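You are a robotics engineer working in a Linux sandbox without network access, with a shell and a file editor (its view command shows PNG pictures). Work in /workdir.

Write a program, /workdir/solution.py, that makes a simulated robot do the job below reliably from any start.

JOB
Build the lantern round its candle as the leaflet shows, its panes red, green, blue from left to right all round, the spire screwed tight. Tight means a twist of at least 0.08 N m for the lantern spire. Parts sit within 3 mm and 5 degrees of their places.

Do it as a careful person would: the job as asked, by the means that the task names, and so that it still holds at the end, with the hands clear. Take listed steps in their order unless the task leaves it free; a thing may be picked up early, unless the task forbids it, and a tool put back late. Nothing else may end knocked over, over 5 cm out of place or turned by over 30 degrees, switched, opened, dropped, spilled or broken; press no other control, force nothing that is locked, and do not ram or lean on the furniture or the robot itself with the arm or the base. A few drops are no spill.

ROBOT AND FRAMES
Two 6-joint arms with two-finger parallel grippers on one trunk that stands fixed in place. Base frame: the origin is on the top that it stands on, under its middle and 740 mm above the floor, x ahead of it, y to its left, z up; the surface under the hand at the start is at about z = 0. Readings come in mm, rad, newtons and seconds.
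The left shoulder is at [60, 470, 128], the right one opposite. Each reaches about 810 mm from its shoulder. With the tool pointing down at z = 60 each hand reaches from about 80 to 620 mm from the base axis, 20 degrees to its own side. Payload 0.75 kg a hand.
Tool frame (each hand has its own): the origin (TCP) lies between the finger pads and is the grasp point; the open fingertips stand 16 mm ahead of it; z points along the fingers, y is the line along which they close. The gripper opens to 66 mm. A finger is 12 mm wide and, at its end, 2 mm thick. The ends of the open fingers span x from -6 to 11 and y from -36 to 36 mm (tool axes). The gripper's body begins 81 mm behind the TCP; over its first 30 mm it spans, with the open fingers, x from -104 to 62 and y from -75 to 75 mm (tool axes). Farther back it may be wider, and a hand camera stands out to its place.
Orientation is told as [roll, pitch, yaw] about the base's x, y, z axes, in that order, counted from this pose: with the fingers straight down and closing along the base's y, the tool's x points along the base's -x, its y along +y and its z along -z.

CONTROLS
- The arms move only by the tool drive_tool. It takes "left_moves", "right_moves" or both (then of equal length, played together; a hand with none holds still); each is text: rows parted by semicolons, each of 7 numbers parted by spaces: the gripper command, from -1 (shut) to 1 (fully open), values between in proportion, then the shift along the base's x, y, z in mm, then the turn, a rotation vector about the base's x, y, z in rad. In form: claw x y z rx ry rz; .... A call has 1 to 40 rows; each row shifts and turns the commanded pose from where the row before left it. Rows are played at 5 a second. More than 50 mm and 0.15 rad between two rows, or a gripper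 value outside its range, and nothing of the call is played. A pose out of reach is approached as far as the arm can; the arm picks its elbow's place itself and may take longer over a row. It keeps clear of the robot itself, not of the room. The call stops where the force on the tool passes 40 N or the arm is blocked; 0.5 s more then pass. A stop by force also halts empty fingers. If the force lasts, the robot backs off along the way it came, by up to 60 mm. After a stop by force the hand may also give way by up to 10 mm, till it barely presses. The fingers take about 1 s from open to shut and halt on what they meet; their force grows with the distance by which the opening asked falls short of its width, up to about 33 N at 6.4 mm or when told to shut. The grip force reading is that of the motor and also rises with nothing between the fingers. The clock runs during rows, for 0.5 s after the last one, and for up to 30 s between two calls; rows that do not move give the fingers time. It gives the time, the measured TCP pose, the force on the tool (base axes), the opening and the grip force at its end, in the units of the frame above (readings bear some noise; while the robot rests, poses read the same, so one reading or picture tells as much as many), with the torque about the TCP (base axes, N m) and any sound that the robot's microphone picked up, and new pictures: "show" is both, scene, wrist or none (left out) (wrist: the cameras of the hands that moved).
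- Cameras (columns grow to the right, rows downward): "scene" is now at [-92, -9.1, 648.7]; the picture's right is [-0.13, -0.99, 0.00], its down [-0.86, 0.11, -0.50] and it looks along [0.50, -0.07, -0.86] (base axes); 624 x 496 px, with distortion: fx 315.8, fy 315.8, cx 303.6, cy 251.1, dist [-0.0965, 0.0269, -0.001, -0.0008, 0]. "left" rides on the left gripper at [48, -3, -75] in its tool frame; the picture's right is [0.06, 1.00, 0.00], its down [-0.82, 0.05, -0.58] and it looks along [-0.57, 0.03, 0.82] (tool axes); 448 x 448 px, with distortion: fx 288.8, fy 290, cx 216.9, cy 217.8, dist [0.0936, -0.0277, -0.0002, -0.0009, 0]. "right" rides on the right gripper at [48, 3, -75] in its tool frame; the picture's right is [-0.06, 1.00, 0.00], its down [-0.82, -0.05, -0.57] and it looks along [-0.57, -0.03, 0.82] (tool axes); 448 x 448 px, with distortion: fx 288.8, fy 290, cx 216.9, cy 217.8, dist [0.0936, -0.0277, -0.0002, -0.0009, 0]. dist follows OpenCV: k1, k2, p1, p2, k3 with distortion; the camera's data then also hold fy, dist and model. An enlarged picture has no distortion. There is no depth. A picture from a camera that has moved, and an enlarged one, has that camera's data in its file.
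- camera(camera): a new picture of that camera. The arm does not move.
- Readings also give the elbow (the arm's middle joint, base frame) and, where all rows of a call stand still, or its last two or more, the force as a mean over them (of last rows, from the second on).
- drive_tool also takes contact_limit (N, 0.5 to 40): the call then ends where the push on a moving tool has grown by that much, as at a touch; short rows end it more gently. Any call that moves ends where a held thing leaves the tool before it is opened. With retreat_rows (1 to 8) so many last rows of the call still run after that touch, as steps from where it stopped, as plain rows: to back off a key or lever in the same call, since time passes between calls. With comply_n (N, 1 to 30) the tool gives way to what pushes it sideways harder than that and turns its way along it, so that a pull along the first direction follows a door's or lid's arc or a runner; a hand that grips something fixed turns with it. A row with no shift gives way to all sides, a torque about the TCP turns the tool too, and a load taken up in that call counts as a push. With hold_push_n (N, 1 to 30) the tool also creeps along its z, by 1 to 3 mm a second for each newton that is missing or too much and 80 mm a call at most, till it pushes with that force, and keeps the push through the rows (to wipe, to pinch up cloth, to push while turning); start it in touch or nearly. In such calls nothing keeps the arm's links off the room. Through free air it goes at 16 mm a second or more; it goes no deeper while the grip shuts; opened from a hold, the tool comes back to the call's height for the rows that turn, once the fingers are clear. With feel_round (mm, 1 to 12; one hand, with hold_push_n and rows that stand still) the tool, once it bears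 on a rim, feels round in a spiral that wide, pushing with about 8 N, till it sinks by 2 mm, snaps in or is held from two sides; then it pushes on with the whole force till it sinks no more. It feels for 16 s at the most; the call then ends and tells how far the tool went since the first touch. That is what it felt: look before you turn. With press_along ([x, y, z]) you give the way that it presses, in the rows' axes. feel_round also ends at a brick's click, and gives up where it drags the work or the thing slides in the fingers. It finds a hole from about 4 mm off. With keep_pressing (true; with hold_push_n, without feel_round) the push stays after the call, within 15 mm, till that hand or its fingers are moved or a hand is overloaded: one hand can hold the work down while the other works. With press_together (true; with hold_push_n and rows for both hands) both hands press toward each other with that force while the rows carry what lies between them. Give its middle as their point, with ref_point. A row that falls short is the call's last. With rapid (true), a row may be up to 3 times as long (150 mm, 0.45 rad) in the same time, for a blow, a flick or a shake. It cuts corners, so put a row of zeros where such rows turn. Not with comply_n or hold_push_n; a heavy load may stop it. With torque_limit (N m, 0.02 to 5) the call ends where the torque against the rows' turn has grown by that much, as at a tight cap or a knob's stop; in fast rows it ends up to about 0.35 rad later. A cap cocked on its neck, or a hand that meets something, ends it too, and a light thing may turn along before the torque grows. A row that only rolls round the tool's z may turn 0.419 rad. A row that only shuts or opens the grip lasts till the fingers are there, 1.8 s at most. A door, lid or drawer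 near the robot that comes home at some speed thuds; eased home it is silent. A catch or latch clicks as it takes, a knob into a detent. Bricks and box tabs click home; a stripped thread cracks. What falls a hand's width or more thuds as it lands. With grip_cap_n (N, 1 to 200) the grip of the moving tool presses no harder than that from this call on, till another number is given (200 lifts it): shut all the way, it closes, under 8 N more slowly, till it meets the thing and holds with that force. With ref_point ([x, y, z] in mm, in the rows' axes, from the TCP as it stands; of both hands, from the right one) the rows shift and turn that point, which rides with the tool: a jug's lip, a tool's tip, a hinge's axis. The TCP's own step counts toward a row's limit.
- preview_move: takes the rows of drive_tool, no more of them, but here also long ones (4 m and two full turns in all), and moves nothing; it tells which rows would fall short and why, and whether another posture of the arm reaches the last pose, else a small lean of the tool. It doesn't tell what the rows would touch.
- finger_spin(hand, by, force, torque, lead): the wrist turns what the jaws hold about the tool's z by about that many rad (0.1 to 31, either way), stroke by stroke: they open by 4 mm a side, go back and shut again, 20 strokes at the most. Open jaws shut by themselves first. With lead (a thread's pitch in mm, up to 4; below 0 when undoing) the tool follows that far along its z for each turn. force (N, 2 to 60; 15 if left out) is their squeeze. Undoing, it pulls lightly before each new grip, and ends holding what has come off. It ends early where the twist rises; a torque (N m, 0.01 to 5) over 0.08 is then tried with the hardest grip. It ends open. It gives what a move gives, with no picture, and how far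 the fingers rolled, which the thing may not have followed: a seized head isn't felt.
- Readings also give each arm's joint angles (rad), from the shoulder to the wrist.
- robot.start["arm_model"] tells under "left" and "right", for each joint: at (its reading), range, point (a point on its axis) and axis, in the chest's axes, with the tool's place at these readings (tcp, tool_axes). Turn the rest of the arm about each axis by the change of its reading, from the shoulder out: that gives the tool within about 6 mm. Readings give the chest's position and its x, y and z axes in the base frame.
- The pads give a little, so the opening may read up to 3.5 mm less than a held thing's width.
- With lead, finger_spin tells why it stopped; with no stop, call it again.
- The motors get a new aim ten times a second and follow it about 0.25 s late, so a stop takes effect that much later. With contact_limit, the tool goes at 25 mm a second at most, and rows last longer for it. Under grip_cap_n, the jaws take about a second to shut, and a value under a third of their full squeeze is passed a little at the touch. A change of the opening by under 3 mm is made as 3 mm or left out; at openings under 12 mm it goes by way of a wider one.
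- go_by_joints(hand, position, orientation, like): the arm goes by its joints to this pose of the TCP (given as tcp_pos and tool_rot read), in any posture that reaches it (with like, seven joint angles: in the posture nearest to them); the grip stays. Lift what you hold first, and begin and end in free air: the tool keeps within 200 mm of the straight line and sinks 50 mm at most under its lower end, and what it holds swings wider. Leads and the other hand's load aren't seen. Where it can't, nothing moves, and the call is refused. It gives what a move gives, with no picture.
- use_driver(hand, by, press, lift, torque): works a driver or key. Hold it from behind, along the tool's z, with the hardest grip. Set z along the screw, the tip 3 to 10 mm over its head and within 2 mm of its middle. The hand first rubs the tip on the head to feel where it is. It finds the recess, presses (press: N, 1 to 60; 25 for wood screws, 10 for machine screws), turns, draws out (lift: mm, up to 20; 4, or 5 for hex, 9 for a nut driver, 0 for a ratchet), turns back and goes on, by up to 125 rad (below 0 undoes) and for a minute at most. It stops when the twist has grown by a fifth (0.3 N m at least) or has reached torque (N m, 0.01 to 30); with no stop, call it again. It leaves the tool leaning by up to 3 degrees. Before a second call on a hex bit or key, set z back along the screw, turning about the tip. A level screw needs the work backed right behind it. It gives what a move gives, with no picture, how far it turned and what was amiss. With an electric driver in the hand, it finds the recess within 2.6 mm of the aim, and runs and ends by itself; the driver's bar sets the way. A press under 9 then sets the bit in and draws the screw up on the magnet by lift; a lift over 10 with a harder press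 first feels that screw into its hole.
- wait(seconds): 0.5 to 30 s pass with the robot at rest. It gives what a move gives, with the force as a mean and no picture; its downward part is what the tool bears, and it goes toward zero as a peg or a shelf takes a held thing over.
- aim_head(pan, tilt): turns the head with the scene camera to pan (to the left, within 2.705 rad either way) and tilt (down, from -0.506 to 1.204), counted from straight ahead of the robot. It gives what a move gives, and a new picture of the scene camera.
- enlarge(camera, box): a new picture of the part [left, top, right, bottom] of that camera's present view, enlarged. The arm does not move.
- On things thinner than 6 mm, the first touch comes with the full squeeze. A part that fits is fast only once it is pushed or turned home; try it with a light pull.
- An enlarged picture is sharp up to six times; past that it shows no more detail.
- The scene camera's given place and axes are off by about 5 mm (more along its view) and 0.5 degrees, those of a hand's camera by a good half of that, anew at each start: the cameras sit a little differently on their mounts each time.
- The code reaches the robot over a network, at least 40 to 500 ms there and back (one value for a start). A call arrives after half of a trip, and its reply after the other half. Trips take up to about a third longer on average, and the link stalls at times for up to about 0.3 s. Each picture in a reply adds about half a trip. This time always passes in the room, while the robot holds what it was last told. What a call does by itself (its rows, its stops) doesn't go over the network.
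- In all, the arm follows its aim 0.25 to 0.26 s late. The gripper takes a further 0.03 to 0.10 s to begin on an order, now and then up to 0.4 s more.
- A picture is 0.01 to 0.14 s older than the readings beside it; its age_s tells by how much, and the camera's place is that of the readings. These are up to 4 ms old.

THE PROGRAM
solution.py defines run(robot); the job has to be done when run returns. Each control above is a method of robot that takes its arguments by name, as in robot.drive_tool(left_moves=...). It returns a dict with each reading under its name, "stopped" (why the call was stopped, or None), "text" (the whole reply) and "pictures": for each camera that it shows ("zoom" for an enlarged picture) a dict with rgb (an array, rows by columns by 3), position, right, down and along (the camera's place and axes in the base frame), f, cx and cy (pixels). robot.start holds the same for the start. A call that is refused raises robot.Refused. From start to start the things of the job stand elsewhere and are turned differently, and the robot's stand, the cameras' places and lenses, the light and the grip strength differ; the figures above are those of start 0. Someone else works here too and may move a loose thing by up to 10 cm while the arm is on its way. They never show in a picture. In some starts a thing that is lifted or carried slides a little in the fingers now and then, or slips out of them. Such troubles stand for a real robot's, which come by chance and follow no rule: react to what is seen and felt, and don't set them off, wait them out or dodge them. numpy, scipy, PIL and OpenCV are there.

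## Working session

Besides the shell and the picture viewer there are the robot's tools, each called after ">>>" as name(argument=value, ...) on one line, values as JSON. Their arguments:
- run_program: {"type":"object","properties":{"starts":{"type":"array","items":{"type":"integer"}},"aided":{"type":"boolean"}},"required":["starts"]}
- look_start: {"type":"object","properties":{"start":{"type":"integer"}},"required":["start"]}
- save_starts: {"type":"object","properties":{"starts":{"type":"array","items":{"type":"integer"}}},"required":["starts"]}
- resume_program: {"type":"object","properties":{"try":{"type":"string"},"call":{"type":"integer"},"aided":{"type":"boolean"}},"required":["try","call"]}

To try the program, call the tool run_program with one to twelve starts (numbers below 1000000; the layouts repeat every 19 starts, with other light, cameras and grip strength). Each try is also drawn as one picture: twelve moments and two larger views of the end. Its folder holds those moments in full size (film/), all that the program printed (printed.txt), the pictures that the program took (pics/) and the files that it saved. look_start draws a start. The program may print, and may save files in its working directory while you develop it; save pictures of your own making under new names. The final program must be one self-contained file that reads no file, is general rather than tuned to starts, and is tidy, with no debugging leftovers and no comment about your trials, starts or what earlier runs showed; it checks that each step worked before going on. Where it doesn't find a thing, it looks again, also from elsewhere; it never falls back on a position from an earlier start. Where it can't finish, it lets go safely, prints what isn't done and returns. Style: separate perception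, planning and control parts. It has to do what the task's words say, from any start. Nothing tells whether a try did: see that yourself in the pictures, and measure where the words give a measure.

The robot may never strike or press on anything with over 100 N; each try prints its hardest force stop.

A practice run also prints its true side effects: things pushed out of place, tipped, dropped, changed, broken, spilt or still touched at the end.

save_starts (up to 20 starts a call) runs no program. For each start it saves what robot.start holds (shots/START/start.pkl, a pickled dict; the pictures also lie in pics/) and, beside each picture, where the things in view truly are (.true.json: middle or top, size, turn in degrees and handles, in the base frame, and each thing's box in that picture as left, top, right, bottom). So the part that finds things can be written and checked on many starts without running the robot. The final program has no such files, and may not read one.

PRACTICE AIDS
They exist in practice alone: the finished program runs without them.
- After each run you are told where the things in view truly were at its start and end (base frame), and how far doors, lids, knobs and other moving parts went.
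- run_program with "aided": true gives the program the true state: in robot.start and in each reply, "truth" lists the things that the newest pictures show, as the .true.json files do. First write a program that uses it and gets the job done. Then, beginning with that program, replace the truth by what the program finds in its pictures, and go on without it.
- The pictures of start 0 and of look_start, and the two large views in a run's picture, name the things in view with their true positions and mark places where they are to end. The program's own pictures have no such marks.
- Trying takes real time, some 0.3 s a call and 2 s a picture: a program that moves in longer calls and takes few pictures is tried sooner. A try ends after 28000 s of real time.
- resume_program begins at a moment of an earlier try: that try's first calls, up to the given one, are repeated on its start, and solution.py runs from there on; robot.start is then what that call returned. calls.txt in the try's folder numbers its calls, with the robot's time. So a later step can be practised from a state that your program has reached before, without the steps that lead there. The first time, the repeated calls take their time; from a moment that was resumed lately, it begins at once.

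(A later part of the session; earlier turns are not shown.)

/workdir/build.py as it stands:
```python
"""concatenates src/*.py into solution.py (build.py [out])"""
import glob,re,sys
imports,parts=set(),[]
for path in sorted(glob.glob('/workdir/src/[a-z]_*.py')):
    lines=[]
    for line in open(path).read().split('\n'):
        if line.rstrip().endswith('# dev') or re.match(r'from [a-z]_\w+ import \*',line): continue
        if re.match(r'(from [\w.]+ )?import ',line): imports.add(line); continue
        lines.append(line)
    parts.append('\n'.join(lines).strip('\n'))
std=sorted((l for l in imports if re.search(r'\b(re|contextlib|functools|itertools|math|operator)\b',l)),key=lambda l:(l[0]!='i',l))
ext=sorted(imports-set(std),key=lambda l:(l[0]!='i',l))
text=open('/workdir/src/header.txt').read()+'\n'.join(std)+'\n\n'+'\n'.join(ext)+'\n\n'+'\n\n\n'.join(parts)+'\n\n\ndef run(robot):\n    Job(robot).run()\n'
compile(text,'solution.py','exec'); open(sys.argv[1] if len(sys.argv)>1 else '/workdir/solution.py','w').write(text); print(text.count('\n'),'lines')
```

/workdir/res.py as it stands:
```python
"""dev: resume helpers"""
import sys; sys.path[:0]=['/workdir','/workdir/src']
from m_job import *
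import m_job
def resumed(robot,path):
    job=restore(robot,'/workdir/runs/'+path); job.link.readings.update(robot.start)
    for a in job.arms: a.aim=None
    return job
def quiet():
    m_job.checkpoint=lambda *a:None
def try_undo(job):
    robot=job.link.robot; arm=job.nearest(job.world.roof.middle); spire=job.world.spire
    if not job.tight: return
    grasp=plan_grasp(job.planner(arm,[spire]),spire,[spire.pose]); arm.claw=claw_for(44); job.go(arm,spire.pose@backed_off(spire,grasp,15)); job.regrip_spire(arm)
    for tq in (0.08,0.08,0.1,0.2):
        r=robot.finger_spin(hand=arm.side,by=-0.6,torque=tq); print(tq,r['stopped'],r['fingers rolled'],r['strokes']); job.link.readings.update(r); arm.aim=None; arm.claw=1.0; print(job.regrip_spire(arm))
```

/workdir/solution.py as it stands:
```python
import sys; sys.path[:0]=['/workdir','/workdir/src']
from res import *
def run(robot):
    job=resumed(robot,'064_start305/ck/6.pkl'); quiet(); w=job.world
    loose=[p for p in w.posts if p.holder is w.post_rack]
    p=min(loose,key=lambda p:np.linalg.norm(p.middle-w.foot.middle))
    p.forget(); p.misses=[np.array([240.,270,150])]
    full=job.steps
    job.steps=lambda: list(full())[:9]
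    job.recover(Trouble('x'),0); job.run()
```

>>> resume_program(try="064_start305", call=193)

```text
start 305: the program ran to its end; ended at 504 s after 73 calls; force stops 0; side effects: none; picture: runs/066_start305/film.png
truly, at the start (base frame, mm): lantern foot middle [226.0, -33.0, 17.0], turned -172.0 degrees; candle stub middle [368.0, 191.0, 30.0], turned -87.0 degrees; lantern post middle [225.0, 326.0, 66.0], turned -5.0 degrees; lantern post middle [219.0, 266.0, 66.0], turned -5.0 degrees; lantern post middle [214.0, 207.0, 66.0], turned -5.0 degrees; lantern post middle [284.0, 321.0, 66.0], turned -5.0 degrees; lantern post middle [279.0, 261.0, 66.0], turned -5.0 degrees; lantern post middle [274.0, 201.0, 66.0], turned -5.0 degrees; red pane middle [179.0, -326.0, 57.0], turned -77.0 degrees; green pane middle [266.0, -390.0, 57.0], turned -77.0 degrees; blue pane middle [162.0, -246.0, 57.0], turned -77.0 degrees; red pane middle [230.0, -230.0, 57.0], turned -77.0 degrees; green pane middle [197.0, -406.0, 57.0], turned -77.0 degrees; blue pane middle [248.0, -310.0, 57.0], turned -77.0 degrees; lantern roof middle [469.0, -254.0, 40.0], turned -32.0 degrees; lantern spire middle [90.0, 40.0, 14.0], turned 2.0 degrees
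truly, at the end (base frame, mm): lantern foot middle [198.0, -27.0, 17.0], turned -170.0 degrees; candle stub middle [198.0, -27.0, 46.0], turned -106.0 degrees; lantern post middle [142.0, -7.0, 73.0], turned -80.0 degrees; lantern post middle [152.0, -66.0, 73.0], turned -19.0 degrees; lantern post middle [209.0, -85.0, 73.0], turned -79.0 degrees; lantern post middle [187.0, 32.0, 73.0], turned -20.0 degrees; lantern post middle [244.0, 12.0, 73.0], turned -79.0 degrees; lantern post middle [255.0, -47.0, 73.0], turned -139.0 degrees; red pane middle [179.0, -326.0, 57.0], turned -77.0 degrees; green pane middle [266.0, -390.0, 57.0], turned -77.0 degrees; blue pane middle [162.0, -246.0, 57.0], turned -77.0 degrees; red pane middle [230.0, -230.0, 57.0], turned -77.0 degrees; green pane middle [197.0, -406.0, 57.0], turned -77.0 degrees; blue pane middle [248.0, -310.0, 57.0], turned -77.0 degrees; lantern roof middle [469.0, -254.0, 40.0], turned -32.0 degrees; lantern spire middle [371.0, -66.0, 21.0], turned 85.0 degrees
The lantern is built.
```

```bash
cd /workdir && cp -r src src_066 && python build.py && wc -l solution.py && head -40 solution.py && grep -n "log(\|# dev\|open(\|pickle\|checkpoint" solution.py | head; python -c "import ast;ast.parse(open('/workdir/solution.py').read())"; tail -8 solution.py
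```

```text
2544 lines
2544 solution.py
"""Builds the six-sided lantern round its candle.

Perception fits edge models of the parts to pictures, planning chooses grasps and ways that keep clear of all
known things, and control moves the soft arms. The job at the end of the file checks each step before the next.
Lengths are in mm and angles in rad; a pose is a 4 x 4 matrix in the base frame.
"""
import re
from contextlib import contextmanager
from functools import cached_property
from itertools import product
from operator import itemgetter

import cv2
import numpy as np
from scipy.optimize import least_squares
from scipy.optimize import linear_sum_assignment
from scipy.spatial import ConvexHull
from scipy.spatial import cKDTree
from scipy.spatial.transform import Rotation

# =============================================================================
# Geometry: poses are 4 x 4 matrices, lengths are mm, angles are rad
# =============================================================================

EY, EZ = np.eye(3)[1:]
DEG = np.pi / 180
SIXTH = np.pi / 3
FINGERS_DOWN = np.diag([-1.0, 1.0, -1.0])


def unit(v):
    v = np.asarray(v, float)
    return v / (np.linalg.norm(v, axis=-1, keepdims=True) + 1e-12)


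def wrap(angle, period=2 * np.pi):
    return (angle + period / 2) % period - period / 2


def polar(radius, angle, z=0.0):
            arm.open_to(STROKE_OPENING)
            roof.put(roof.pose, world.foot)
            arm.move(shift(z=45) @ arm.pose)
        raise Trouble("the roof does not sit straight")


def run(robot):
    Job(robot).run()
```

>>> run_program(starts=[1000])

```text
start 1000: the program ran to its end; ended at 796 s after 458 calls; force stops 0; side effects: none; picture: runs/067_start1000/film.png
truly, at the start (base frame, mm): lantern foot middle [165.0, 101.0, 17.0], turned -20.0 degrees; candle stub middle [334.0, 156.0, 30.0], turned -86.0 degrees; lantern post middle [388.0, 477.0, 66.0], turned -31.0 degrees; lantern post middle [357.0, 425.0, 66.0], turned -31.0 degrees; lantern post middle [327.0, 373.0, 66.0], turned -31.0 degrees; lantern post middle [439.0, 446.0, 66.0], turned -31.0 degrees; lantern post middle [409.0, 394.0, 66.0], turned -31.0 degrees; lantern post middle [378.0, 343.0, 66.0], turned -31.0 degrees; red pane middle [234.0, -148.0, 57.0], turned -103.0 degrees; green pane middle [284.0, -243.0, 57.0], turned -103.0 degrees; blue pane middle [252.0, -68.0, 57.0], turned -103.0 degrees; red pane middle [320.0, -83.0, 57.0], turned -103.0 degrees; green pane middle [216.0, -228.0, 57.0], turned -103.0 degrees; blue pane middle [302.0, -163.0, 57.0], turned -103.0 degrees; lantern roof middle [489.0, -120.0, 40.0], turned -96.0 degrees; lantern spire middle [23.0, 184.0, 14.0], turned 90.0 degrees
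truly, at the end (base frame, mm): lantern foot middle [172.0, 62.0, 17.0], turned -11.0 degrees; candle stub middle [173.0, 62.0, 46.0], turned -68.0 degrees; lantern post middle [184.0, 120.0, 73.0], turned -162.0 degrees; lantern post middle [229.0, 81.0, 73.0], turned -102.0 degrees; lantern post middle [160.0, 3.0, 73.0], turned -102.0 degrees; lantern post middle [127.0, 102.0, 73.0], turned -102.0 degrees; lantern post middle [116.0, 43.0, 73.0], turned -162.0 degrees; lantern post middle [217.0, 22.0, 73.0], turned -42.0 degrees; red pane middle [207.0, 100.0, 80.0], turned 139.0 degrees; green pane middle [156.0, 111.0, 80.0], turned 18.0 degrees; red pane middle [138.0, 23.0, 80.0], turned -42.0 degrees; blue pane middle [121.0, 72.0, 80.0], turned -102.0 degrees; lantern roof middle [172.0, 61.0, 160.0], turned -73.0 degrees; lantern spire middle [172.0, 61.0, 212.0], turned 137.0 degrees; post block middle [382.0, 411.0, 13.0], turned -121.0 degrees; pane block middle [267.0, -156.0, 14.0], turned -103.0 degrees
Trouble: the foot is not where it was.
The lantern is built.
```

```bash
cd /workdir && ls runs/067_start1000 runs/067_start1000/film; cat runs/067_start1000/printed.txt | cut -c1-300
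```

```text
runs/067_start1000:
calls.txt
film
film.png
pics
printed.txt
solution.py

runs/067_start1000/film:
00_0s.png
01_29s.png
02_54s.png
03_97s.png
04_131s.png
05_183s.png
06_258s.png
07_364s.png
08_507s.png
09_595s.png
10_700s.png
11_796s.png
Trouble: the foot is not where it was.
The lantern is built.
```

View /workdir/runs/067_start1000/film.png

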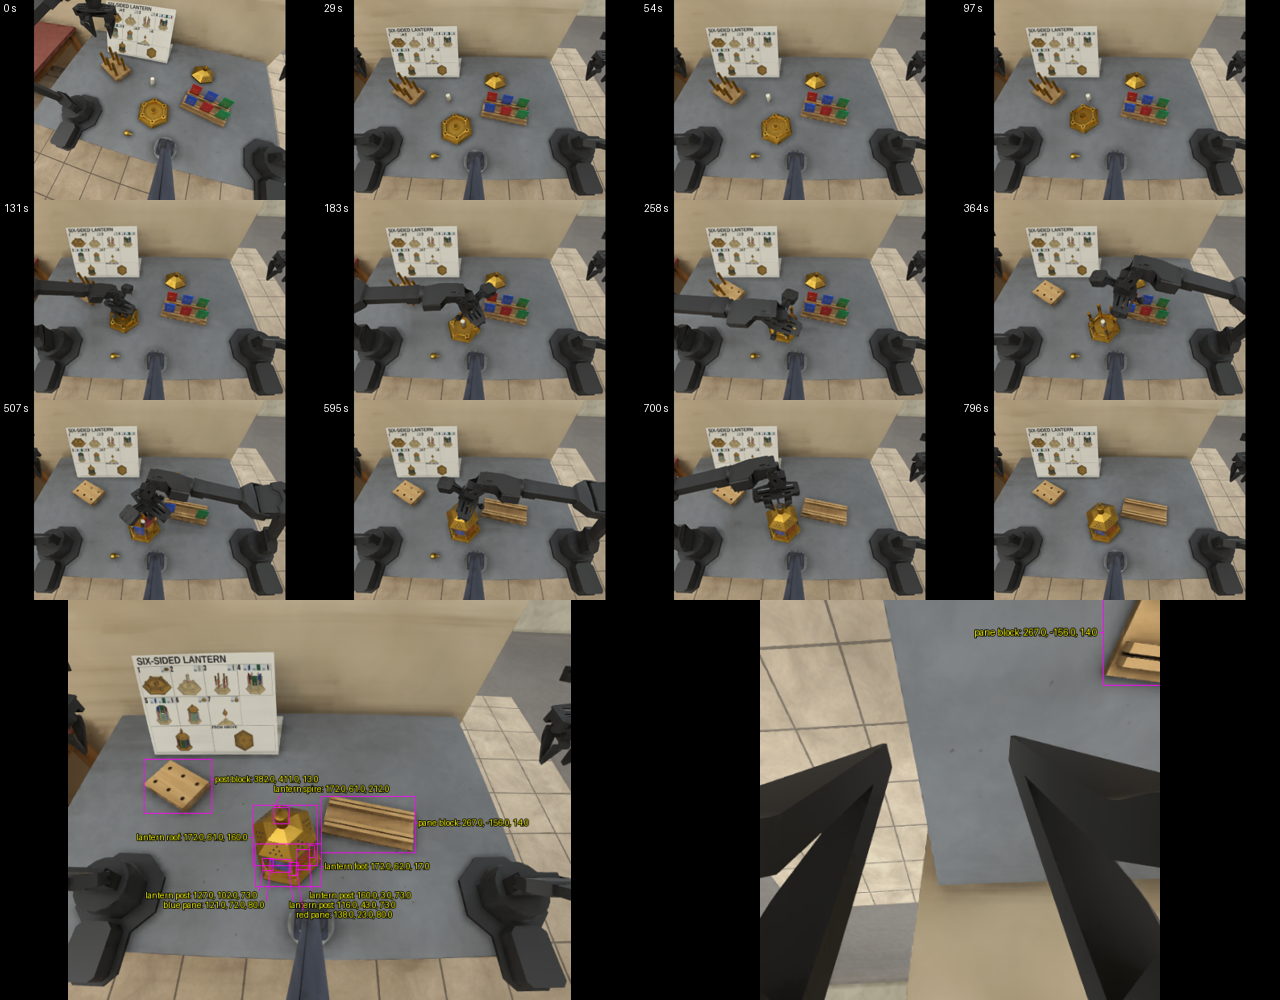

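>>> run_program(starts=[1001,1002,1003,1004,1005,1006,1007,1008,1009])

```text
start 1001: the program ran to its end; ended at 880 s after 495 calls; force stops 0; side effects: none; picture: runs/068_start1001/film.png
truly, at the start (base frame, mm): lantern foot middle [348.0, 86.0, 17.0], turned -11.0 degrees; candle stub middle [293.0, -136.0, 30.0], turned 27.0 degrees; lantern post middle [348.0, 358.0, 66.0], turned 20.0 degrees; lantern post middle [368.0, 302.0, 66.0], turned 20.0 degrees; lantern post middle [388.0, 245.0, 66.0], turned 20.0 degrees; lantern post middle [405.0, 378.0, 66.0], turned 20.0 degrees; lantern post middle [425.0, 322.0, 66.0], turned 20.0 degrees; lantern post middle [445.0, 265.0, 66.0], turned 20.0 degrees; red pane middle [128.0, -215.0, 57.0], turned -107.0 degrees; green pane middle [172.0, -314.0, 57.0], turned -107.0 degrees; blue pane middle [152.0, -137.0, 57.0], turned -107.0 degrees; red pane middle [219.0, -157.0, 57.0], turned -107.0 degrees; green pane middle [105.0, -294.0, 57.0], turned -107.0 degrees; blue pane middle [195.0, -236.0, 57.0], turned -107.0 degrees; lantern roof middle [446.0, -282.0, 40.0], turned -1.0 degrees; lantern spire middle [198.0, 142.0, 14.0], turned 146.0 degrees
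truly, at the end (base frame, mm): lantern foot middle [202.0, 7.0, 17.0], turned -6.0 degrees; lantern post middle [256.0, 31.0, 73.0], turned 24.0 degrees; lantern post middle [250.0, -28.0, 73.0], turned -156.0 degrees; lantern post middle [196.0, -52.0, 73.0], turned -96.0 degrees; lantern post middle [208.0, 67.0, 73.0], turned -36.0 degrees; lantern post middle [154.0, 42.0, 73.0], turned -96.0 degrees; lantern post middle [148.0, -17.0, 73.0], turned -37.0 degrees; red pane middle [233.0, 49.0, 80.0], turned 144.0 degrees; green pane middle [182.0, 54.0, 80.0], turned -157.0 degrees; red pane middle [172.0, -34.0, 80.0], turned -36.0 degrees; blue pane middle [151.0, 13.0, 80.0], turned -96.0 degrees; lantern roof middle [202.0, 7.0, 160.0], turned 51.0 degrees; lantern spire middle [202.0, 7.0, 212.0], turned -135.0 degrees; post block middle [396.0, 312.0, 13.0], turned -70.0 degrees; pane block middle [163.0, -226.0, 14.0], turned -107.0 degrees
Trouble: 'NoneType' object is not subscriptable.
Trouble: 'NoneType' object is not subscriptable.
Trouble: 'NoneType' object is not subscriptable.
Trouble: 'NoneType' object is not subscriptable.
Trouble: 'NoneType' object is not subscriptable.
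Trouble: 'NoneType' object is not subscriptable.
Trouble: 'NoneType' object is not subscriptable.
Trouble: 'NoneType' object is not subscriptable.
Trouble: 'NoneType' object is not subscriptable.
Trouble: 'NoneType' object is not subscriptable.
Not done: centre the roof

start 1002: the program ran to its end; ended at 1635 s after 882 calls; force stops 0; side effects: none; picture: runs/068_start1002/film.png
truly, at the start (base frame, mm): lantern foot middle [338.0, -68.0, 17.0], turned 4.0 degrees; candle stub middle [42.0, 247.0, 30.0], turned -95.0 degrees; lantern post middle [261.0, 337.0, 66.0], turned -13.0 degrees; lantern post middle [247.0, 279.0, 66.0], turned -13.0 degrees; lantern post middle [234.0, 220.0, 66.0], turned -13.0 degrees; lantern post middle [319.0, 323.0, 66.0], turned -13.0 degrees; lantern post middle [306.0, 265.0, 66.0], turned -13.0 degrees; lantern post middle [292.0, 206.0, 66.0], turned -13.0 degrees; red pane middle [193.0, -353.0, 57.0], turned -87.0 degrees; green pane middle [267.0, -431.0, 57.0], turned -87.0 degrees; blue pane middle [189.0, -271.0, 57.0], turned -87.0 degrees; red pane middle [258.0, -267.0, 57.0], turned -87.0 degrees; green pane middle [197.0, -434.0, 57.0], turned -87.0 degrees; blue pane middle [263.0, -349.0, 57.0], turned -87.0 degrees; lantern roof middle [536.0, -286.0, 40.0], turned 109.0 degrees; lantern spire middle [97.0, 205.0, 14.0], turned -168.0 degrees
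truly, at the end (base frame, mm): lantern foot middle [195.0, -34.0, 17.0], turned 13.0 degrees; candle stub middle [195.0, -34.0, 46.0], turned -82.0 degrees; lantern post middle [137.0, -16.0, 73.0], turned -77.0 degrees; lantern post middle [151.0, -77.0, 73.0], turned -137.0 degrees; lantern post middle [208.0, -94.0, 73.0], turned -77.0 degrees; lantern post middle [182.0, 26.0, 73.0], turned -137.0 degrees; lantern post middle [243.0, 8.0, 74.0], turned 43.0 degrees; lantern post middle [257.0, -49.0, 74.0], turned -136.0 degrees; red pane middle [250.0, -20.0, 80.0], turned -76.0 degrees; green pane middle [179.0, -86.0, 80.0], turned -18.0 degrees; blue pane middle [233.0, -72.0, 89.0], turned -139.0 degrees; red pane middle [144.0, -46.0, 80.0], turned -77.0 degrees; green pane middle [211.0, 18.0, 80.0], turned -16.0 degrees; blue pane middle [160.0, 5.0, 80.0], turned -136.0 degrees; lantern roof middle [309.0, -140.0, 40.0], turned 150.0 degrees; lantern spire middle [97.0, 205.0, 14.0], turned -168.0 degrees
Trouble: the roof is not where it was.
Trouble: the roof does not go in.
Trouble: the roof does not go in.
Trouble: the roof does not go in.
Trouble: the roof does not go in.
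Trouble: the roof does not go in.
Trouble: the roof does not go in.
Trouble: the roof does not go in.
Trouble: the roof does not go in.
Trouble: the roof does not go in.
Not done: put the roof on; screw the spire tight; centre the roof

start 1003: the program ran to its end; ended at 834 s after 439 calls; force stops 0; side effects: none; picture: runs/068_start1003/film.png
truly, at the start (base frame, mm): lantern foot middle [274.0, 0.0, 17.0], turned -162.0 degrees; candle stub middle [128.0, 60.0, 30.0], turned 133.0 degrees; lantern post middle [328.0, 274.0, 66.0], turned 4.0 degrees; lantern post middle [332.0, 214.0, 66.0], turned 4.0 degrees; lantern post middle [336.0, 155.0, 66.0], turned 4.0 degrees; lantern post middle [388.0, 279.0, 66.0], turned 4.0 degrees; lantern post middle [392.0, 219.0, 66.0], turned 4.0 degrees; lantern post middle [396.0, 159.0, 66.0], turned 4.0 degrees; red pane middle [176.0, -300.0, 57.0], turned -76.0 degrees; green pane middle [264.0, -362.0, 57.0], turned -76.0 degrees; blue pane middle [155.0, -220.0, 57.0], turned -76.0 degrees; red pane middle [223.0, -203.0, 57.0], turned -76.0 degrees; green pane middle [196.0, -379.0, 57.0], turned -76.0 degrees; blue pane middle [244.0, -282.0, 57.0], turned -76.0 degrees; lantern roof middle [425.0, -296.0, 40.0], turned -51.0 degrees; lantern spire middle [170.0, 273.0, 14.0], turned 18.0 degrees
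truly, at the end (base frame, mm): lantern foot middle [190.0, -25.0, 17.0], turned -163.0 degrees; lantern post middle [230.0, 19.0, 73.0], turned 47.0 degrees; lantern post middle [248.0, -38.0, 73.0], turned -132.0 degrees; lantern post middle [207.0, -82.0, 73.0], turned -73.0 degrees; lantern post middle [172.0, 33.0, 73.0], turned -13.0 degrees; lantern post middle [131.0, -11.0, 73.0], turned -73.0 degrees; lantern post middle [149.0, -69.0, 73.0], turned -132.0 degrees; green pane middle [179.0, -75.0, 80.0], turned -12.0 degrees; blue pane middle [228.0, -60.0, 80.0], turned -133.0 degrees; red pane middle [140.0, -40.0, 80.0], turned -72.0 degrees; blue pane middle [151.0, 11.0, 80.0], turned -133.0 degrees; lantern roof middle [189.0, -25.0, 160.0], turned -44.0 degrees; lantern spire middle [189.0, -25.0, 212.0], turned -167.0 degrees; pane block middle [208.0, -291.0, 14.0], turned -76.0 degrees; post block middle [362.0, 217.0, 13.0], turned -86.0 degrees
The lantern is built.

start 1004: the program ran to its end; ended at 815 s after 436 calls; force stops 0; side effects: none; picture: runs/068_start1004/film.png
truly, at the start (base frame, mm): lantern foot middle [325.0, 91.0, 17.0], turned -123.0 degrees; candle stub middle [164.0, 47.0, 30.0], turned 72.0 degrees; lantern post middle [324.0, 424.0, 66.0], turned 32.0 degrees; lantern post middle [356.0, 373.0, 66.0], turned 32.0 degrees; lantern post middle [388.0, 322.0, 66.0], turned 32.0 degrees; lantern post middle [375.0, 455.0, 66.0], turned 32.0 degrees; lantern post middle [407.0, 405.0, 66.0], turned 32.0 degrees; lantern post middle [438.0, 354.0, 66.0], turned 32.0 degrees; red pane middle [223.0, -267.0, 57.0], turned -61.0 degrees; green pane middle [324.0, -306.0, 57.0], turned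 -61.0 degrees; blue pane middle [184.0, -195.0, 57.0], turned -61.0 degrees; red pane middle [245.0, -162.0, 57.0], turned -61.0 degrees; green pane middle [263.0, -339.0, 57.0], turned -61.0 degrees; blue pane middle [285.0, -234.0, 57.0], turned -61.0 degrees; lantern roof middle [513.0, -175.0, 40.0], turned -62.0 degrees; lantern spire middle [123.0, 246.0, 14.0], turned 41.0 degrees
truly, at the end (base frame, mm): lantern foot middle [178.0, -18.0, 17.0], turned -112.0 degrees; lantern post middle [233.0, -41.0, 73.0], turned -143.0 degrees; lantern post middle [185.0, -77.0, 73.0], turned -82.0 degrees; lantern post middle [170.0, 41.0, 73.0], turned -23.0 degrees; lantern post middle [122.0, 5.0, 73.0], turned 37.0 degrees; lantern post middle [130.0, -54.0, 73.0], turned -143.0 degrees; green pane middle [157.0, -65.0, 80.0], turned -22.0 degrees; blue pane middle [209.0, -59.0, 80.0], turned 38.0 degrees; red pane middle [126.0, -24.0, 80.0], turned 97.0 degrees; blue pane middle [146.0, 23.0, 80.0], turned 37.0 degrees; lantern roof middle [177.0, -18.0, 160.0], turned -54.0 degrees; lantern spire middle [176.0, -17.0, 212.0], turned 155.0 degrees; post block middle [381.0, 389.0, 13.0], turned -58.0 degrees; pane block middle [251.0, -252.0, 14.0], turned -61.0 degrees
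The lantern is built.

start 1005: the program ran to its end; ended at 749 s after 423 calls; force stops 0; side effects: none; picture: runs/068_start1005/film.png
truly, at the start (base frame, mm): lantern foot middle [243.0, 145.0, 17.0], turned 19.0 degrees; candle stub middle [297.0, -16.0, 30.0], turned 4.0 degrees; lantern post middle [339.0, 490.0, 66.0], turned 11.0 degrees; lantern post middle [351.0, 431.0, 66.0], turned 11.0 degrees; lantern post middle [362.0, 372.0, 66.0], turned 11.0 degrees; lantern post middle [398.0, 502.0, 66.0], turned 11.0 degrees; lantern post middle [410.0, 443.0, 66.0], turned 11.0 degrees; lantern post middle [421.0, 384.0, 66.0], turned 11.0 degrees; red pane middle [198.0, -218.0, 57.0], turned -93.0 degrees; green pane middle [264.0, -303.0, 57.0], turned -93.0 degrees; blue pane middle [202.0, -136.0, 57.0], turned -93.0 degrees; red pane middle [272.0, -139.0, 57.0], turned -93.0 degrees; green pane middle [194.0, -300.0, 57.0], turned -93.0 degrees; blue pane middle [268.0, -221.0, 57.0], turned -93.0 degrees; lantern roof middle [415.0, -216.0, 40.0], turned -37.0 degrees; lantern spire middle [92.0, 263.0, 14.0], turned 3.0 degrees
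truly, at the end (base frame, mm): lantern foot middle [169.0, 17.0, 17.0], turned 58.0 degrees; lantern post middle [118.0, 48.0, 73.0], turned -92.0 degrees; lantern post middle [115.0, -11.0, 73.0], turned -152.0 degrees; lantern post middle [166.0, -43.0, 73.0], turned -92.0 degrees; lantern post middle [170.0, 76.0, 73.0], turned -32.0 degrees; lantern post middle [221.0, 45.0, 73.0], turned 28.0 degrees; lantern post middle [220.0, -15.0, 73.0], turned -32.0 degrees; red pane middle [196.0, 60.0, 80.0], turned 148.0 degrees; green pane middle [144.0, 63.0, 80.0], turned 28.0 degrees; red pane middle [142.0, -27.0, 80.0], turned -32.0 degrees; blue pane middle [116.0, 19.0, 80.0], turned 87.0 degrees; lantern roof middle [169.0, 16.0, 160.0], turned -2.0 degrees; lantern spire middle [169.0, 16.0, 212.0], turned 138.0 degrees; post block middle [380.0, 437.0, 13.0], turned -79.0 degrees; pane block middle [230.0, -220.0, 14.0], turned -93.0 degrees; leaflet middle [596.0, 334.0, 133.0], turned -85.0 degrees
The lantern is built.

start 1006: the program ran to its end; ended at 1335 s after 594 calls; force stops 0; side effects: none; picture: runs/068_start1006/film.png
truly, at the start (base frame, mm): lantern foot middle [324.0, 76.0, 17.0], turned -106.0 degrees; candle stub middle [99.0, 285.0, 30.0], turned 98.0 degrees; lantern post middle [347.0, 454.0, 66.0], turned 15.0 degrees; lantern post middle [362.0, 396.0, 66.0], turned 15.0 degrees; lantern post middle [377.0, 337.0, 66.0], turned 15.0 degrees; lantern post middle [405.0, 469.0, 66.0], turned 15.0 degrees; lantern post middle [420.0, 411.0, 66.0], turned 15.0 degrees; lantern post middle [435.0, 353.0, 66.0], turned 15.0 degrees; red pane middle [227.0, -214.0, 57.0], turned -98.0 degrees; green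 pane middle [284.0, -305.0, 57.0], turned -98.0 degrees; blue pane middle [239.0, -133.0, 57.0], turned -98.0 degrees; red pane middle [308.0, -143.0, 57.0], turned -98.0 degrees; green pane middle [215.0, -295.0, 57.0], turned -98.0 degrees; blue pane middle [296.0, -224.0, 57.0], turned -98.0 degrees; lantern roof middle [545.0, -31.0, 40.0], turned 46.0 degrees; lantern spire middle [32.0, 262.0, 14.0], turned -170.0 degrees
truly, at the end (base frame, mm): lantern foot middle [179.0, 3.0, 17.0], turned -122.0 degrees; lantern post middle [128.0, 35.0, 73.0], turned -91.0 degrees; lantern post middle [231.0, -30.0, 73.0], turned -152.0 degrees; lantern post middle [177.0, -57.0, 73.0], turned -93.0 degrees; lantern post middle [182.0, 64.0, 73.0], turned -32.0 degrees; lantern post middle [232.0, 31.0, 73.0], turned -92.0 degrees; lantern post middle [127.0, -24.0, 73.0], turned -32.0 degrees; red pane middle [128.0, 5.0, 80.0], turned 89.0 degrees; green pane middle [153.0, -41.0, 80.0], turned -33.0 degrees; lantern roof middle [186.0, -2.0, 164.0], turned 54.0 degrees; lantern spire middle [188.0, -5.0, 216.0], turned 145.0 degrees; post block middle [391.0, 403.0, 13.0], turned -76.0 degrees; pane block middle [260.0, -219.0, 14.0], turned -98.0 degrees; leaflet middle [585.0, 338.0, 133.0], turned -89.0 degrees
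Trouble: the roof is not where it was.
Trouble: the foot is not where it was.
Trouble: the foot is not where it was.
Trouble: the foot is not where it was.
Trouble: the foot is not where it was.
Trouble: the foot is not where it was.
Trouble: the foot is not where it was.
Trouble: the foot is not where it was.
Trouble: the foot is not where it was.
Trouble: the foot is not where it was.
Not done: screw the spire tight; centre the roof

start 1007: the program ran to its end; ended at 800 s after 422 calls; force stops 0; side effects: none; picture: runs/068_start1007/film.png
truly, at the start (base frame, mm): lantern foot middle [207.0, 67.0, 17.0], turned -107.0 degrees; candle stub middle [135.0, -138.0, 30.0], turned -128.0 degrees; lantern post middle [204.0, 327.0, 66.0], turned 15.0 degrees; lantern post middle [219.0, 269.0, 66.0], turned 15.0 degrees; lantern post middle [234.0, 211.0, 66.0], turned 15.0 degrees; lantern post middle [262.0, 343.0, 66.0], turned 15.0 degrees; lantern post middle [277.0, 285.0, 66.0], turned 15.0 degrees; lantern post middle [292.0, 227.0, 66.0], turned 15.0 degrees; red pane middle [219.0, -301.0, 57.0], turned -124.0 degrees; green pane middle [231.0, -408.0, 57.0], turned -124.0 degrees; blue pane middle [264.0, -233.0, 57.0], turned -124.0 degrees; red pane middle [322.0, -271.0, 57.0], turned -124.0 degrees; green pane middle [173.0, -369.0, 57.0], turned -124.0 degrees; blue pane middle [277.0, -340.0, 57.0], turned -124.0 degrees; lantern roof middle [499.0, -228.0, 40.0], turned 82.0 degrees; lantern spire middle [79.0, 208.0, 14.0], turned -166.0 degrees
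truly, at the end (base frame, mm): lantern foot middle [179.0, -12.0, 17.0], turned -106.0 degrees; lantern post middle [121.0, 5.0, 73.0], turned -77.0 degrees; lantern post middle [135.0, -53.0, 73.0], turned -16.0 degrees; lantern post middle [193.0, -70.0, 73.0], turned -77.0 degrees; lantern post middle [164.0, 46.0, 73.0], turned -17.0 degrees; lantern post middle [236.0, -28.0, 73.0], turned -136.0 degrees; blue pane middle [214.0, -49.0, 80.0], turned -136.0 degrees; red pane middle [128.0, -24.0, 80.0], turned -76.0 degrees; green pane middle [164.0, -61.0, 80.0], turned 164.0 degrees; blue pane middle [143.0, 26.0, 80.0], turned -137.0 degrees; lantern roof middle [178.0, -11.0, 160.0], turned 73.0 degrees; lantern spire middle [178.0, -12.0, 212.0], turned -169.0 degrees; pane block middle [246.0, -319.0, 14.0], turned -124.0 degrees; post block middle [248.0, 277.0, 13.0], turned -75.0 degrees
The lantern is built.

start 1008: the program ran to its end; ended at 853 s after 449 calls; force stops 0; side effects: none; picture: runs/068_start1008/film.png
truly, at the start (base frame, mm): lantern foot middle [226.0, -33.0, 17.0], turned -172.0 degrees; candle stub middle [368.0, 191.0, 30.0], turned -87.0 degrees; lantern post middle [225.0, 326.0, 66.0], turned -5.0 degrees; lantern post middle [219.0, 266.0, 66.0], turned -5.0 degrees; lantern post middle [214.0, 206.0, 66.0], turned -5.0 degrees; lantern post middle [284.0, 321.0, 66.0], turned -5.0 degrees; lantern post middle [279.0, 261.0, 66.0], turned -5.0 degrees; lantern post middle [274.0, 201.0, 66.0], turned -5.0 degrees; red pane middle [179.0, -326.0, 57.0], turned -77.0 degrees; green pane middle [266.0, -390.0, 57.0], turned -77.0 degrees; blue pane middle [161.0, -246.0, 57.0], turned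 -77.0 degrees; red pane middle [230.0, -230.0, 57.0], turned -77.0 degrees; green pane middle [197.0, -406.0, 57.0], turned -77.0 degrees; blue pane middle [248.0, -310.0, 57.0], turned -77.0 degrees; lantern roof middle [469.0, -254.0, 40.0], turned -32.0 degrees; lantern spire middle [90.0, 40.0, 14.0], turned 2.0 degrees
truly, at the end (base frame, mm): lantern foot middle [197.0, -29.0, 17.0], turned -170.0 degrees; candle stub middle [197.0, -29.0, 46.0], turned -107.0 degrees; lantern post middle [141.0, -8.0, 73.0], turned -80.0 degrees; lantern post middle [152.0, -67.0, 73.0], turned -140.0 degrees; lantern post middle [208.0, -87.0, 73.0], turned -80.0 degrees; lantern post middle [186.0, 30.0, 73.0], turned -20.0 degrees; lantern post middle [254.0, -49.0, 73.0], turned -140.0 degrees; green pane middle [179.0, -77.0, 80.0], turned -20.0 degrees; blue pane middle [231.0, -68.0, 80.0], turned -140.0 degrees; red pane middle [146.0, -37.0, 80.0], turned -80.0 degrees; blue pane middle [164.0, 11.0, 80.0], turned -140.0 degrees; lantern roof middle [197.0, -27.0, 160.0], turned -52.0 degrees; lantern spire middle [197.0, -27.0, 212.0], turned -71.0 degrees; pane block middle [213.0, -318.0, 14.0], turned -77.0 degrees; post block middle [249.0, 264.0, 13.0], turned -95.0 degrees
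The lantern is built.

start 1009: the program ran to its end; ended at 777 s after 442 calls; force stops 0; side effects: none; picture: runs/068_start1009/film.png
truly, at the start (base frame, mm): lantern foot middle [211.0, 90.0, 17.0], turned 52.0 degrees; candle stub middle [458.0, 276.0, 30.0], turned 98.0 degrees; lantern post middle [340.0, 412.0, 66.0], turned -16.0 degrees; lantern post middle [324.0, 354.0, 66.0], turned -16.0 degrees; lantern post middle [308.0, 296.0, 66.0], turned -16.0 degrees; lantern post middle [397.0, 396.0, 66.0], turned -16.0 degrees; lantern post middle [381.0, 338.0, 66.0], turned -16.0 degrees; lantern post middle [365.0, 280.0, 66.0], turned -16.0 degrees; red pane middle [182.0, -171.0, 57.0], turned -112.0 degrees; green pane middle [216.0, -274.0, 57.0], turned -112.0 degrees; blue pane middle [213.0, -96.0, 57.0], turned -112.0 degrees; red pane middle [278.0, -122.0, 57.0], turned -112.0 degrees; green pane middle [151.0, -247.0, 57.0], turned -112.0 degrees; blue pane middle [247.0, -198.0, 57.0], turned -112.0 degrees; lantern roof middle [505.0, -114.0, 40.0], turned 20.0 degrees; lantern spire middle [195.0, 354.0, 14.0], turned -179.0 degrees
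truly, at the end (base frame, mm): lantern foot middle [163.0, 54.0, 17.0], turned 45.0 degrees; candle stub middle [163.0, 54.0, 46.0], turned 109.0 degrees; lantern post middle [179.0, 112.0, 73.0], turned -46.0 degrees; lantern post middle [221.0, 69.0, 73.0], turned 14.0 degrees; lantern post middle [205.0, 11.0, 73.0], turned -46.0 degrees; lantern post middle [121.0, 97.0, 73.0], turned -105.0 degrees; lantern post middle [105.0, 39.0, 73.0], turned -166.0 degrees; lantern post middle [147.0, -4.0, 73.0], turned -106.0 degrees; red pane middle [200.0, 90.0, 80.0], turned 134.0 degrees; green pane middle [150.0, 104.0, 80.0], turned 15.0 degrees; red pane middle [126.0, 17.0, 80.0], turned -46.0 degrees; blue pane middle [113.0, 68.0, 80.0], turned -106.0 degrees; lantern roof middle [164.0, 54.0, 160.0], turned 45.0 degrees; lantern spire middle [164.0, 54.0, 212.0], turned 139.0 degrees; post block middle [352.0, 346.0, 13.0], turned -106.0 degrees; pane block middle [213.0, -184.0, 14.0], turned -113.0 degrees
The lantern is built.
```

```bash
cd /workdir; cat src/l_skills.py
```

```text
from k_grasps import *
from i_calibration import *
from devhooks import *  # dev
# =============================================================================
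# Control: looking, taking and setting down
# =============================================================================

CALIBRATION_VIEWS = [(0, 0), (25, 90), (25, -90), (20, 155)]
PECK = 7.0
SHOULDER_LIFTS = {"post": 0.08, "spire": 0.07}


class Lost(Trouble):
    """A thing is not where it was thought to be."""

    def __init__(self, thing):
        super().__init__(f"the {thing.name} is not where it was")
        self.thing = thing


class Skills:
    def __init__(self, robot):
        self.link = Link(robot)
        self.world = World()
        self.head = Head(self.link)
        self.arms = [Arm(self.link, side) for side in ("left", "right")]
        self.calibrated = []

    def other(self, arm):
        return self.arms[arm is self.arms[0]]

    def nearest(self, *points):
        return min(self.arms, key=lambda arm: np.linalg.norm(np.array(points) - arm.chain.shoulder, axis=1).max())

    def planner(self, arm, ignore=(), slack=0.0):
        return Planner(self.world, arm, self.other(arm), ignore, slack)

    def go(self, arm, tool):
        if tool is None:
            raise Trouble(f"the {arm.side} arm has no posture for this")
        arm.swing(self.planner(arm).route(arm.joints_for(tool)))

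    def park(self, arm):
        """Draws the arm in and turns it out of the way."""
        tool = pose(arm.chain.shoulder + (200, 0, 170), FINGERS_DOWN)
        if np.linalg.norm(arm.pose[:3, 3] - tool[:3, 3]) < 40:
            return
        if self.world.leaflet.known:
            self.go(arm, tool)
        else:
            parked = arm.joints_for(tool)
            arm.swing([np.r_[arm.q[0], parked[1:]], parked])

    def withdraw(self, arm):
        """Draws the hand and its load straight up, out from among the things."""
        planner, rise = self.planner(arm), 0.0
        for height in np.arange(0.0, 160.0, 15.0):
            strain, q = planner.posture(shift(z=height) @ arm.pose)
            if strain < np.inf:
                rise = height
                if planner.gap(q, hand_boxes(arm.width), planner.load) > 5:
                    break
        if rise:
            self.hoist(arm, rise)

    def ready(self, arm):
        """Clears the other arm away and makes sure that this one is calibrated."""
        self.park(self.other(arm))
        if arm not in self.calibrated:
            self.calibrate(arm)
            self.calibrated.append(arm)

    def calibrate(self, arm):
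        """Finds the errors of the joint readings and of the camera's place from several views of the foot."""
        foot, shots, certainty = self.world.foot, [], SURE
        surveyed = foot.pose
        arm.open_to(FULL_OPENING)
        for tilt, roll in CALIBRATION_VIEWS:
            self.go(arm, plan_view(self.planner(arm), foot.middle, 260, tilt, roll, least_gap=45))
            if not shots:
                arm.grey = table_colour(arm.look())
                log("  grey", arm.grey)  # dev
            if certainty < 0.9:
                close = arm.look(apply(arm.pose, gripper_shape(arm.width).points), 10)
                close.place(CAMERA_MOUNTS[arm.side])
                mount, support = camera_mount(close, arm.width)
                if support > certainty:
                    arm.mount, certainty = mount, support
            shots.append((arm.q, arm.look()))
            sightings = sight_foot(arm, self.world, shots, 45 / len(shots) ** 0.7)
            supports = [support for _, _, support in sightings]
            log("  calibration", np.array(supports))  # dev
            if max(supports) < 0.4:
                break
            arm.offsets, where, misfit = joint_offsets(arm, sightings, surveyed)
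            foot.put(where)
        if min(supports) < SURE or misfit > 2.5:
            arm.offsets = np.zeros(6)
            raise Lost(foot)
        log("calibrated", arm.side, arm.offsets * 1000, "misfit", misfit)  # dev

    def sight(self, arm, thing, reach, turned):
        """Looks at a thing from where the hand is and gives its pose. A large thing gets a second, wider look."""
        shape = self.world.assembly(thing)
        for within in (reach, 30) if thing.large else (reach,):
            view = arm.look(apply(thing.pose, shape.corners), within)
            found = find_near(view, self.world, thing, [arm.fingers()], within, turned)
            show(view, shape, found, thing.name, thing.pose)  # dev
            if found.support >= SURE:
                return found.pose
        raise Lost(thing)

    def observe(self, arm, thing, reach=12.0, turned=0):
        """Notes where a thing is seen; what it stands in has shifted with it."""
        where, base = self.sight(arm, thing, reach, turned), thing.holder
        if base is not None:
            base.put(pose((where - thing.pose)[:3, 3] * (1, 1, 0)) @ base.pose, base.holder)
        thing.put(where, base)

    def spot(self, arm, part):
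        """Looks at a part that is to be taken. A pane stands edge-on to the hand, so its rack is looked at."""
        if part.holder is self.world.pane_rack:
            self.observe(arm, part.holder, 20, 5)
        else:
            self.observe(arm, part, 20, 10)

    def look_from(self, arm, target, tilt, roll=None, distance=270):
        self.go(arm, plan_view(self.planner(arm), target, distance, tilt, roll))

    def take(self, arm, part, seats, depth=0.0, grips=usual_grips):
        """Grips the part in a way that suits one of the seats. Once it is seen from close by, less room will do."""
        for looks in range(5):
            plans = (plan_grasp(self.planner(arm, [part], slack), part, seats, depth, grips)
                     for slack in ((0.0, 2.5) if looks else (0.0,)))
            grasp = next((plan for plan in plans if plan is not None), None)
            if grasp is None:
                if not looks:
                    self.look_from(arm, part.middle, 0)
                    self.spot(arm, part)
                raise Trouble(f"the {arm.side} arm has no grasp for the {part.name}")
            hover = part.pose @ backed_off(part, grasp, STANDOFF)
            if looks and np.abs(difference(hover, arm.pose) * (1, 1, 1, 30, 30, 30)).max() < 14:
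                break
            arm.claw = claw_for(opening_for(part, grasp))
            self.go(arm, hover)
            self.spot(arm, part)
        self.close_on(arm, part, grasp)
        part.put(arm.pose @ inverse(grasp), arm)
        self.check_hold(arm, part)

    def close_on(self, arm, part, grasp):
        near = part.pose @ backed_off(part, grasp, 10)
        arm.arrive(np.vstack([arm.line(near, slowest=6), arm.line(part.pose @ grasp, fastest=15, start=near)]))
        log("at", part.name, difference(arm.pose, part.pose @ grasp) * DD, "tilt", 180 - lean(arm.pose) / DEG)  # dev
        arm.open_to(0)
        log("width", arm.width)  # dev

    def holds(self, arm, part):
        return abs(arm.width - grip_width(part, inverse(part.local))) < 3.5 and arm.width > 0.8

    def check_hold(self, arm, part):
        if not self.holds(arm, part):
            raise Lost(part)

    def check_grip(self, arm, part):
        """Looks at the held part and notes how it lies in the fingers."""
        self.check_hold(arm, part)
        for stray in (1, 3):
            view = arm.look(apply(part.pose, part.shape.corners), 14 * stray)
            found = find_in_hand(view, part, arm, self.world.screens(part), stray)
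            show(view, part.shape, found, "held " + part.name, part.pose)  # dev
            if found.support > CERTAIN:
                break
        if found.support < SURE:
            raise Trouble(f"the {part.name} cannot be made out in the hand")
        part.put(found.pose, arm)
        if part.name == "pane":
            self.check_colour(view, part, [arm.fingers()])

    def check_colour(self, view, pane, screens):
        """A pane that shows another colour than it should was mistaken for one that is still in the rack."""
        shares = dict(zip(PANE_COLOURS, colour_shares(view, pane, pane.pose, screens, PANE_COLOURS)))
        log("  colour", pane.colour, np.array(list(shares.values())))  # dev
        for other in self.world.load_of(self.world.pane_rack):
            if shares[other.colour] > 0.5 and shares[pane.colour] < 0.1:
                pane.colour, other.colour = other.colour, pane.colour
                raise Trouble(f"the pane in the hand is {pane.colour}")

    def lift(self, arm, part):
        arm.move(shift(z=lift_for(part)) @ arm.pose, fastest=12, slowest=4)
        self.check_hold(arm, part)

    def let_go(self, arm, part, holder=None):
        """Opens the fingers and draws them back from the part."""
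        grasp = inverse(part.local)
        part.put(part.pose, holder)
        arm.open_to(opening_for(part, grasp) - 4)
        arm.move(part.pose @ backed_off(part, grasp, HOVER), fastest=20, slowest=5)

    def slide_foot(self, arm, site):
        foot = self.world.foot
        self.take(arm, foot, [site], grips=lambda part: pushing_grips(part, site))
        goal = site @ inverse(foot.local)
        start = shift(z=7) @ arm.pose
        goal[2, 3] = start[2, 3]
        arm.follow(np.vstack([arm.line(start), arm.line(goal, fastest=10, start=start)]), free=False)
        log("dragged", difference(arm.pose, goal) * DD, arm.reading("force"), arm.width)  # dev
        self.let_go(arm, foot)
        foot.put(foot.settled(foot.pose))
        self.observe(arm, foot, 15, 25)

    def push(self, arm, part, tools):
        """Pushes a part over the table with shut fingers. Where it ends is not known."""
        hover, start, end = tools
        arm.claw = claw_for(0)
        self.go(arm, hover)
        arm.follow(arm.line(start, fastest=10), free=False)
        arm.follow(arm.line(end, fastest=5), free=False)
        log("pushed", difference(arm.pose, end) * DD, arm.reading("force"))  # dev
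        part.forget()
        self.hoist(arm, 45)

    def put_down(self, arm, part, places, unseen=False):
        """Sets the held part on the table in one of these poses. If unseen, it has to be searched for afterwards."""
        k = plan_seat(self.planner(arm), part, places, 0.0)
        if k is None:
            raise Trouble(f"the {part.name} cannot be put down as it is held")
        self.go(arm, shift(z=HOVER + part.slide) @ places[k] @ inverse(part.local))
        if not unseen:
            self.check_grip(arm, part)
        sunk = apply(places[k], part.shape.corners)[:, 2].min() + 1.0
        arm.follow(arm.line(shift(z=-sunk) @ places[k] @ inverse(part.local), part.local[:3, 3], 6, 2), free=False)
        log("  down", difference(part.pose, places[k]) * DD, arm.reading("force"))  # dev
        self.let_go(arm, part)
        if unseen:
            return part.forget()
        part.put(part.settled(part.pose))
        self.observe(arm, part, 12, 10)

    def align(self, arm, part, base, seats):
        """Holds the part over the seat that suits the hold, low enough to see both, and looks. Gives that seat."""
        depth = depth_in(part, base)
        k = plan_seat(self.planner(arm), part, [base.pose @ seat for seat in seats], depth)
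        if k is None:
            raise Trouble(f"the {part.name} cannot be set in as it is held")
        over = arm.joints_for(self.tool_for(part, base, seats[k], depth + HOVER))
        arm.swing(self.planner(arm).route(over - (0, SHOULDER_LIFTS.get(part.name, 0.055), 0, 0, 0, 0)))
        self.check_grip(arm, part)
        mouth = apply(inverse(arm.pose) @ base.pose @ seats[k], depth * EZ)
        if mouth[0] > 0.9 * arm.mount[0, 3]:
            arm.move(self.tool_for(part, base, seats[k], depth + HOVER), fastest=12)
        if part.name != "roof":
            self.observe(arm, base)
        return seats[k]

    def tool_for(self, part, base, seat, height):
        return base.pose @ shift(z=height) @ seat @ inverse(part.local)

    def offset(self, part, base, seat):
        """Where the part's origin is, seen from its seat."""
        return (inverse(base.pose @ seat) @ part.pose)[:3, 3]

    def lower(self, arm, part, base, seat, height, pace):
        """Lowers the held part towards that height over its seat. Gives the height that it got to."""
        arm.follow(arm.line(self.tool_for(part, base, seat, height), part.local[:3, 3], pace, 2), free=False)
        log("  lower", height, self.offset(part, base, seat), arm.reading("force"))  # dev
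        return self.offset(part, base, seat)[2]

    def centre_over(self, arm, part, base, seat):
        """Steers the held part over the seat's mouth till the readings show it near enough to the middle."""
        lead = np.zeros(3)
        for k, height in enumerate((9, 7, 5, 7, 5, 4)):
            goal = self.tool_for(part, base, seat @ pose(lead), depth_in(part, base) + height)
            arm.move(goal, point=part.local[:3, 3], fastest=8, slowest=2)
            aside = self.offset(part, base, seat) * (1, 1, 0)
            log("  over", self.offset(part, base, seat))  # dev
            if np.linalg.norm(aside) < HANDLING[part.name].aim:
                return seat @ pose(aside / 2)
            lead = np.clip(lead - 0.5 * aside * (k > 0), -1.2, 1.2)
        return seat

    def enter(self, arm, part, base, seats, entered):
        """Brings the held part into the mouth of one of the seats, as entered() tells. Gives that seat."""
        depth = depth_in(part, base)
        for _ in range(8):
            seat = self.align(arm, part, base, seats)
            self.lower(arm, part, base, self.centre_over(arm, part, base, seat), depth - PECK, 3)
            if entered(arm, part, base, seat):
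                return seat
            self.hoist(arm, depth + HOVER - self.offset(part, base, seat)[2])
        raise Trouble(f"the {part.name} does not go in")

    def hoist(self, arm, height):
        arm.follow(arm.line(shift(z=height) @ arm.pose, fastest=8, slowest=2), free=False)

    def sunk_in(self, arm, part, base, seat):
        """Whether the hand got low enough, and the part did not merely slide in the fingers."""
        depth = depth_in(part, base)
        mouth = depth - PECK / 2
        if self.offset(part, base, seat)[2] > mouth:
            return False
        if depth > 2 * PECK:
            mouth -= 4.5
            if self.lower(arm, part, base, seat, depth - PECK - 5.5, 3) > mouth:
                return False
        self.check_grip(arm, part)
        offset = self.offset(part, base, seat)
        log("  seen", offset)  # dev
        return offset[2] < mouth + 0.5 and np.linalg.norm(offset[:2]) < 3

    def caught(self, arm, part, base, seat):
        """Whether the thread has caught: the base then follows a light lift."""
        before, start = self.sight(arm, base, 5, 0), arm.q
        lifted = arm.lift_by_shoulder(2.5)
        followed = (self.sight(arm, base, 7, 0) - before)[2, 3] > 0.4 * lifted > 0.5
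        log("  lifted", lifted, "followed", followed)  # dev
        if followed:
            arm.follow(np.linspace(arm.q, start, 4)[1:], free=False)
        return followed

    def insert(self, arm, part, base, seats):
        """Sets the held part into one of the seats; it slides the last of the way where the hand has no room."""
        seat = self.enter(arm, part, base, seats, self.sunk_in)
        planner, hand = self.planner(arm), hand_boxes(arm.width, opening_for(part, inverse(part.local)) - 4)
        for height in np.arange(-1.0, 0.35 * depth_in(part, base), 2.0):
            if planner.gap(arm.joints_for(self.tool_for(part, base, seat, height)), hand) > 2:
                break
        if all(self.lower(arm, part, base, seat, height - push, 8) > height + 4 for push in (0, 4)):
            raise Trouble(f"the {part.name} sticks")
        self.let_go(arm, part, base)
        part.local = seat
        self.check_seat(arm, part)

    def check_seat(self, arm, part):
        """Looks whether a part that was let go is in its place. A pane that faces the camera shows it by its colour."""
        facing = abs(part.pose[:3, 1] @ unit(apply(arm.pose, arm.mount[:3, 3]) - part.middle))
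        if part.name == "pane" and facing > 0.3:
            view = arm.look(apply(part.pose, part.shape.corners), 4)
            screens = self.world.screens(part) + [arm.fingers()]
            log("  share", colour_shares(view, part, part.pose, screens, [part.colour]))  # dev
            if colour_shares(view, part, part.pose, screens, [part.colour])[0] > 0.65:
                return
        misplaced = difference(self.sight(arm, part, 4.0, 0), part.pose)[:3]
        log("  seated", misplaced)  # dev
        if np.abs(misplaced).max() > 5:
            raise Lost(part)
```

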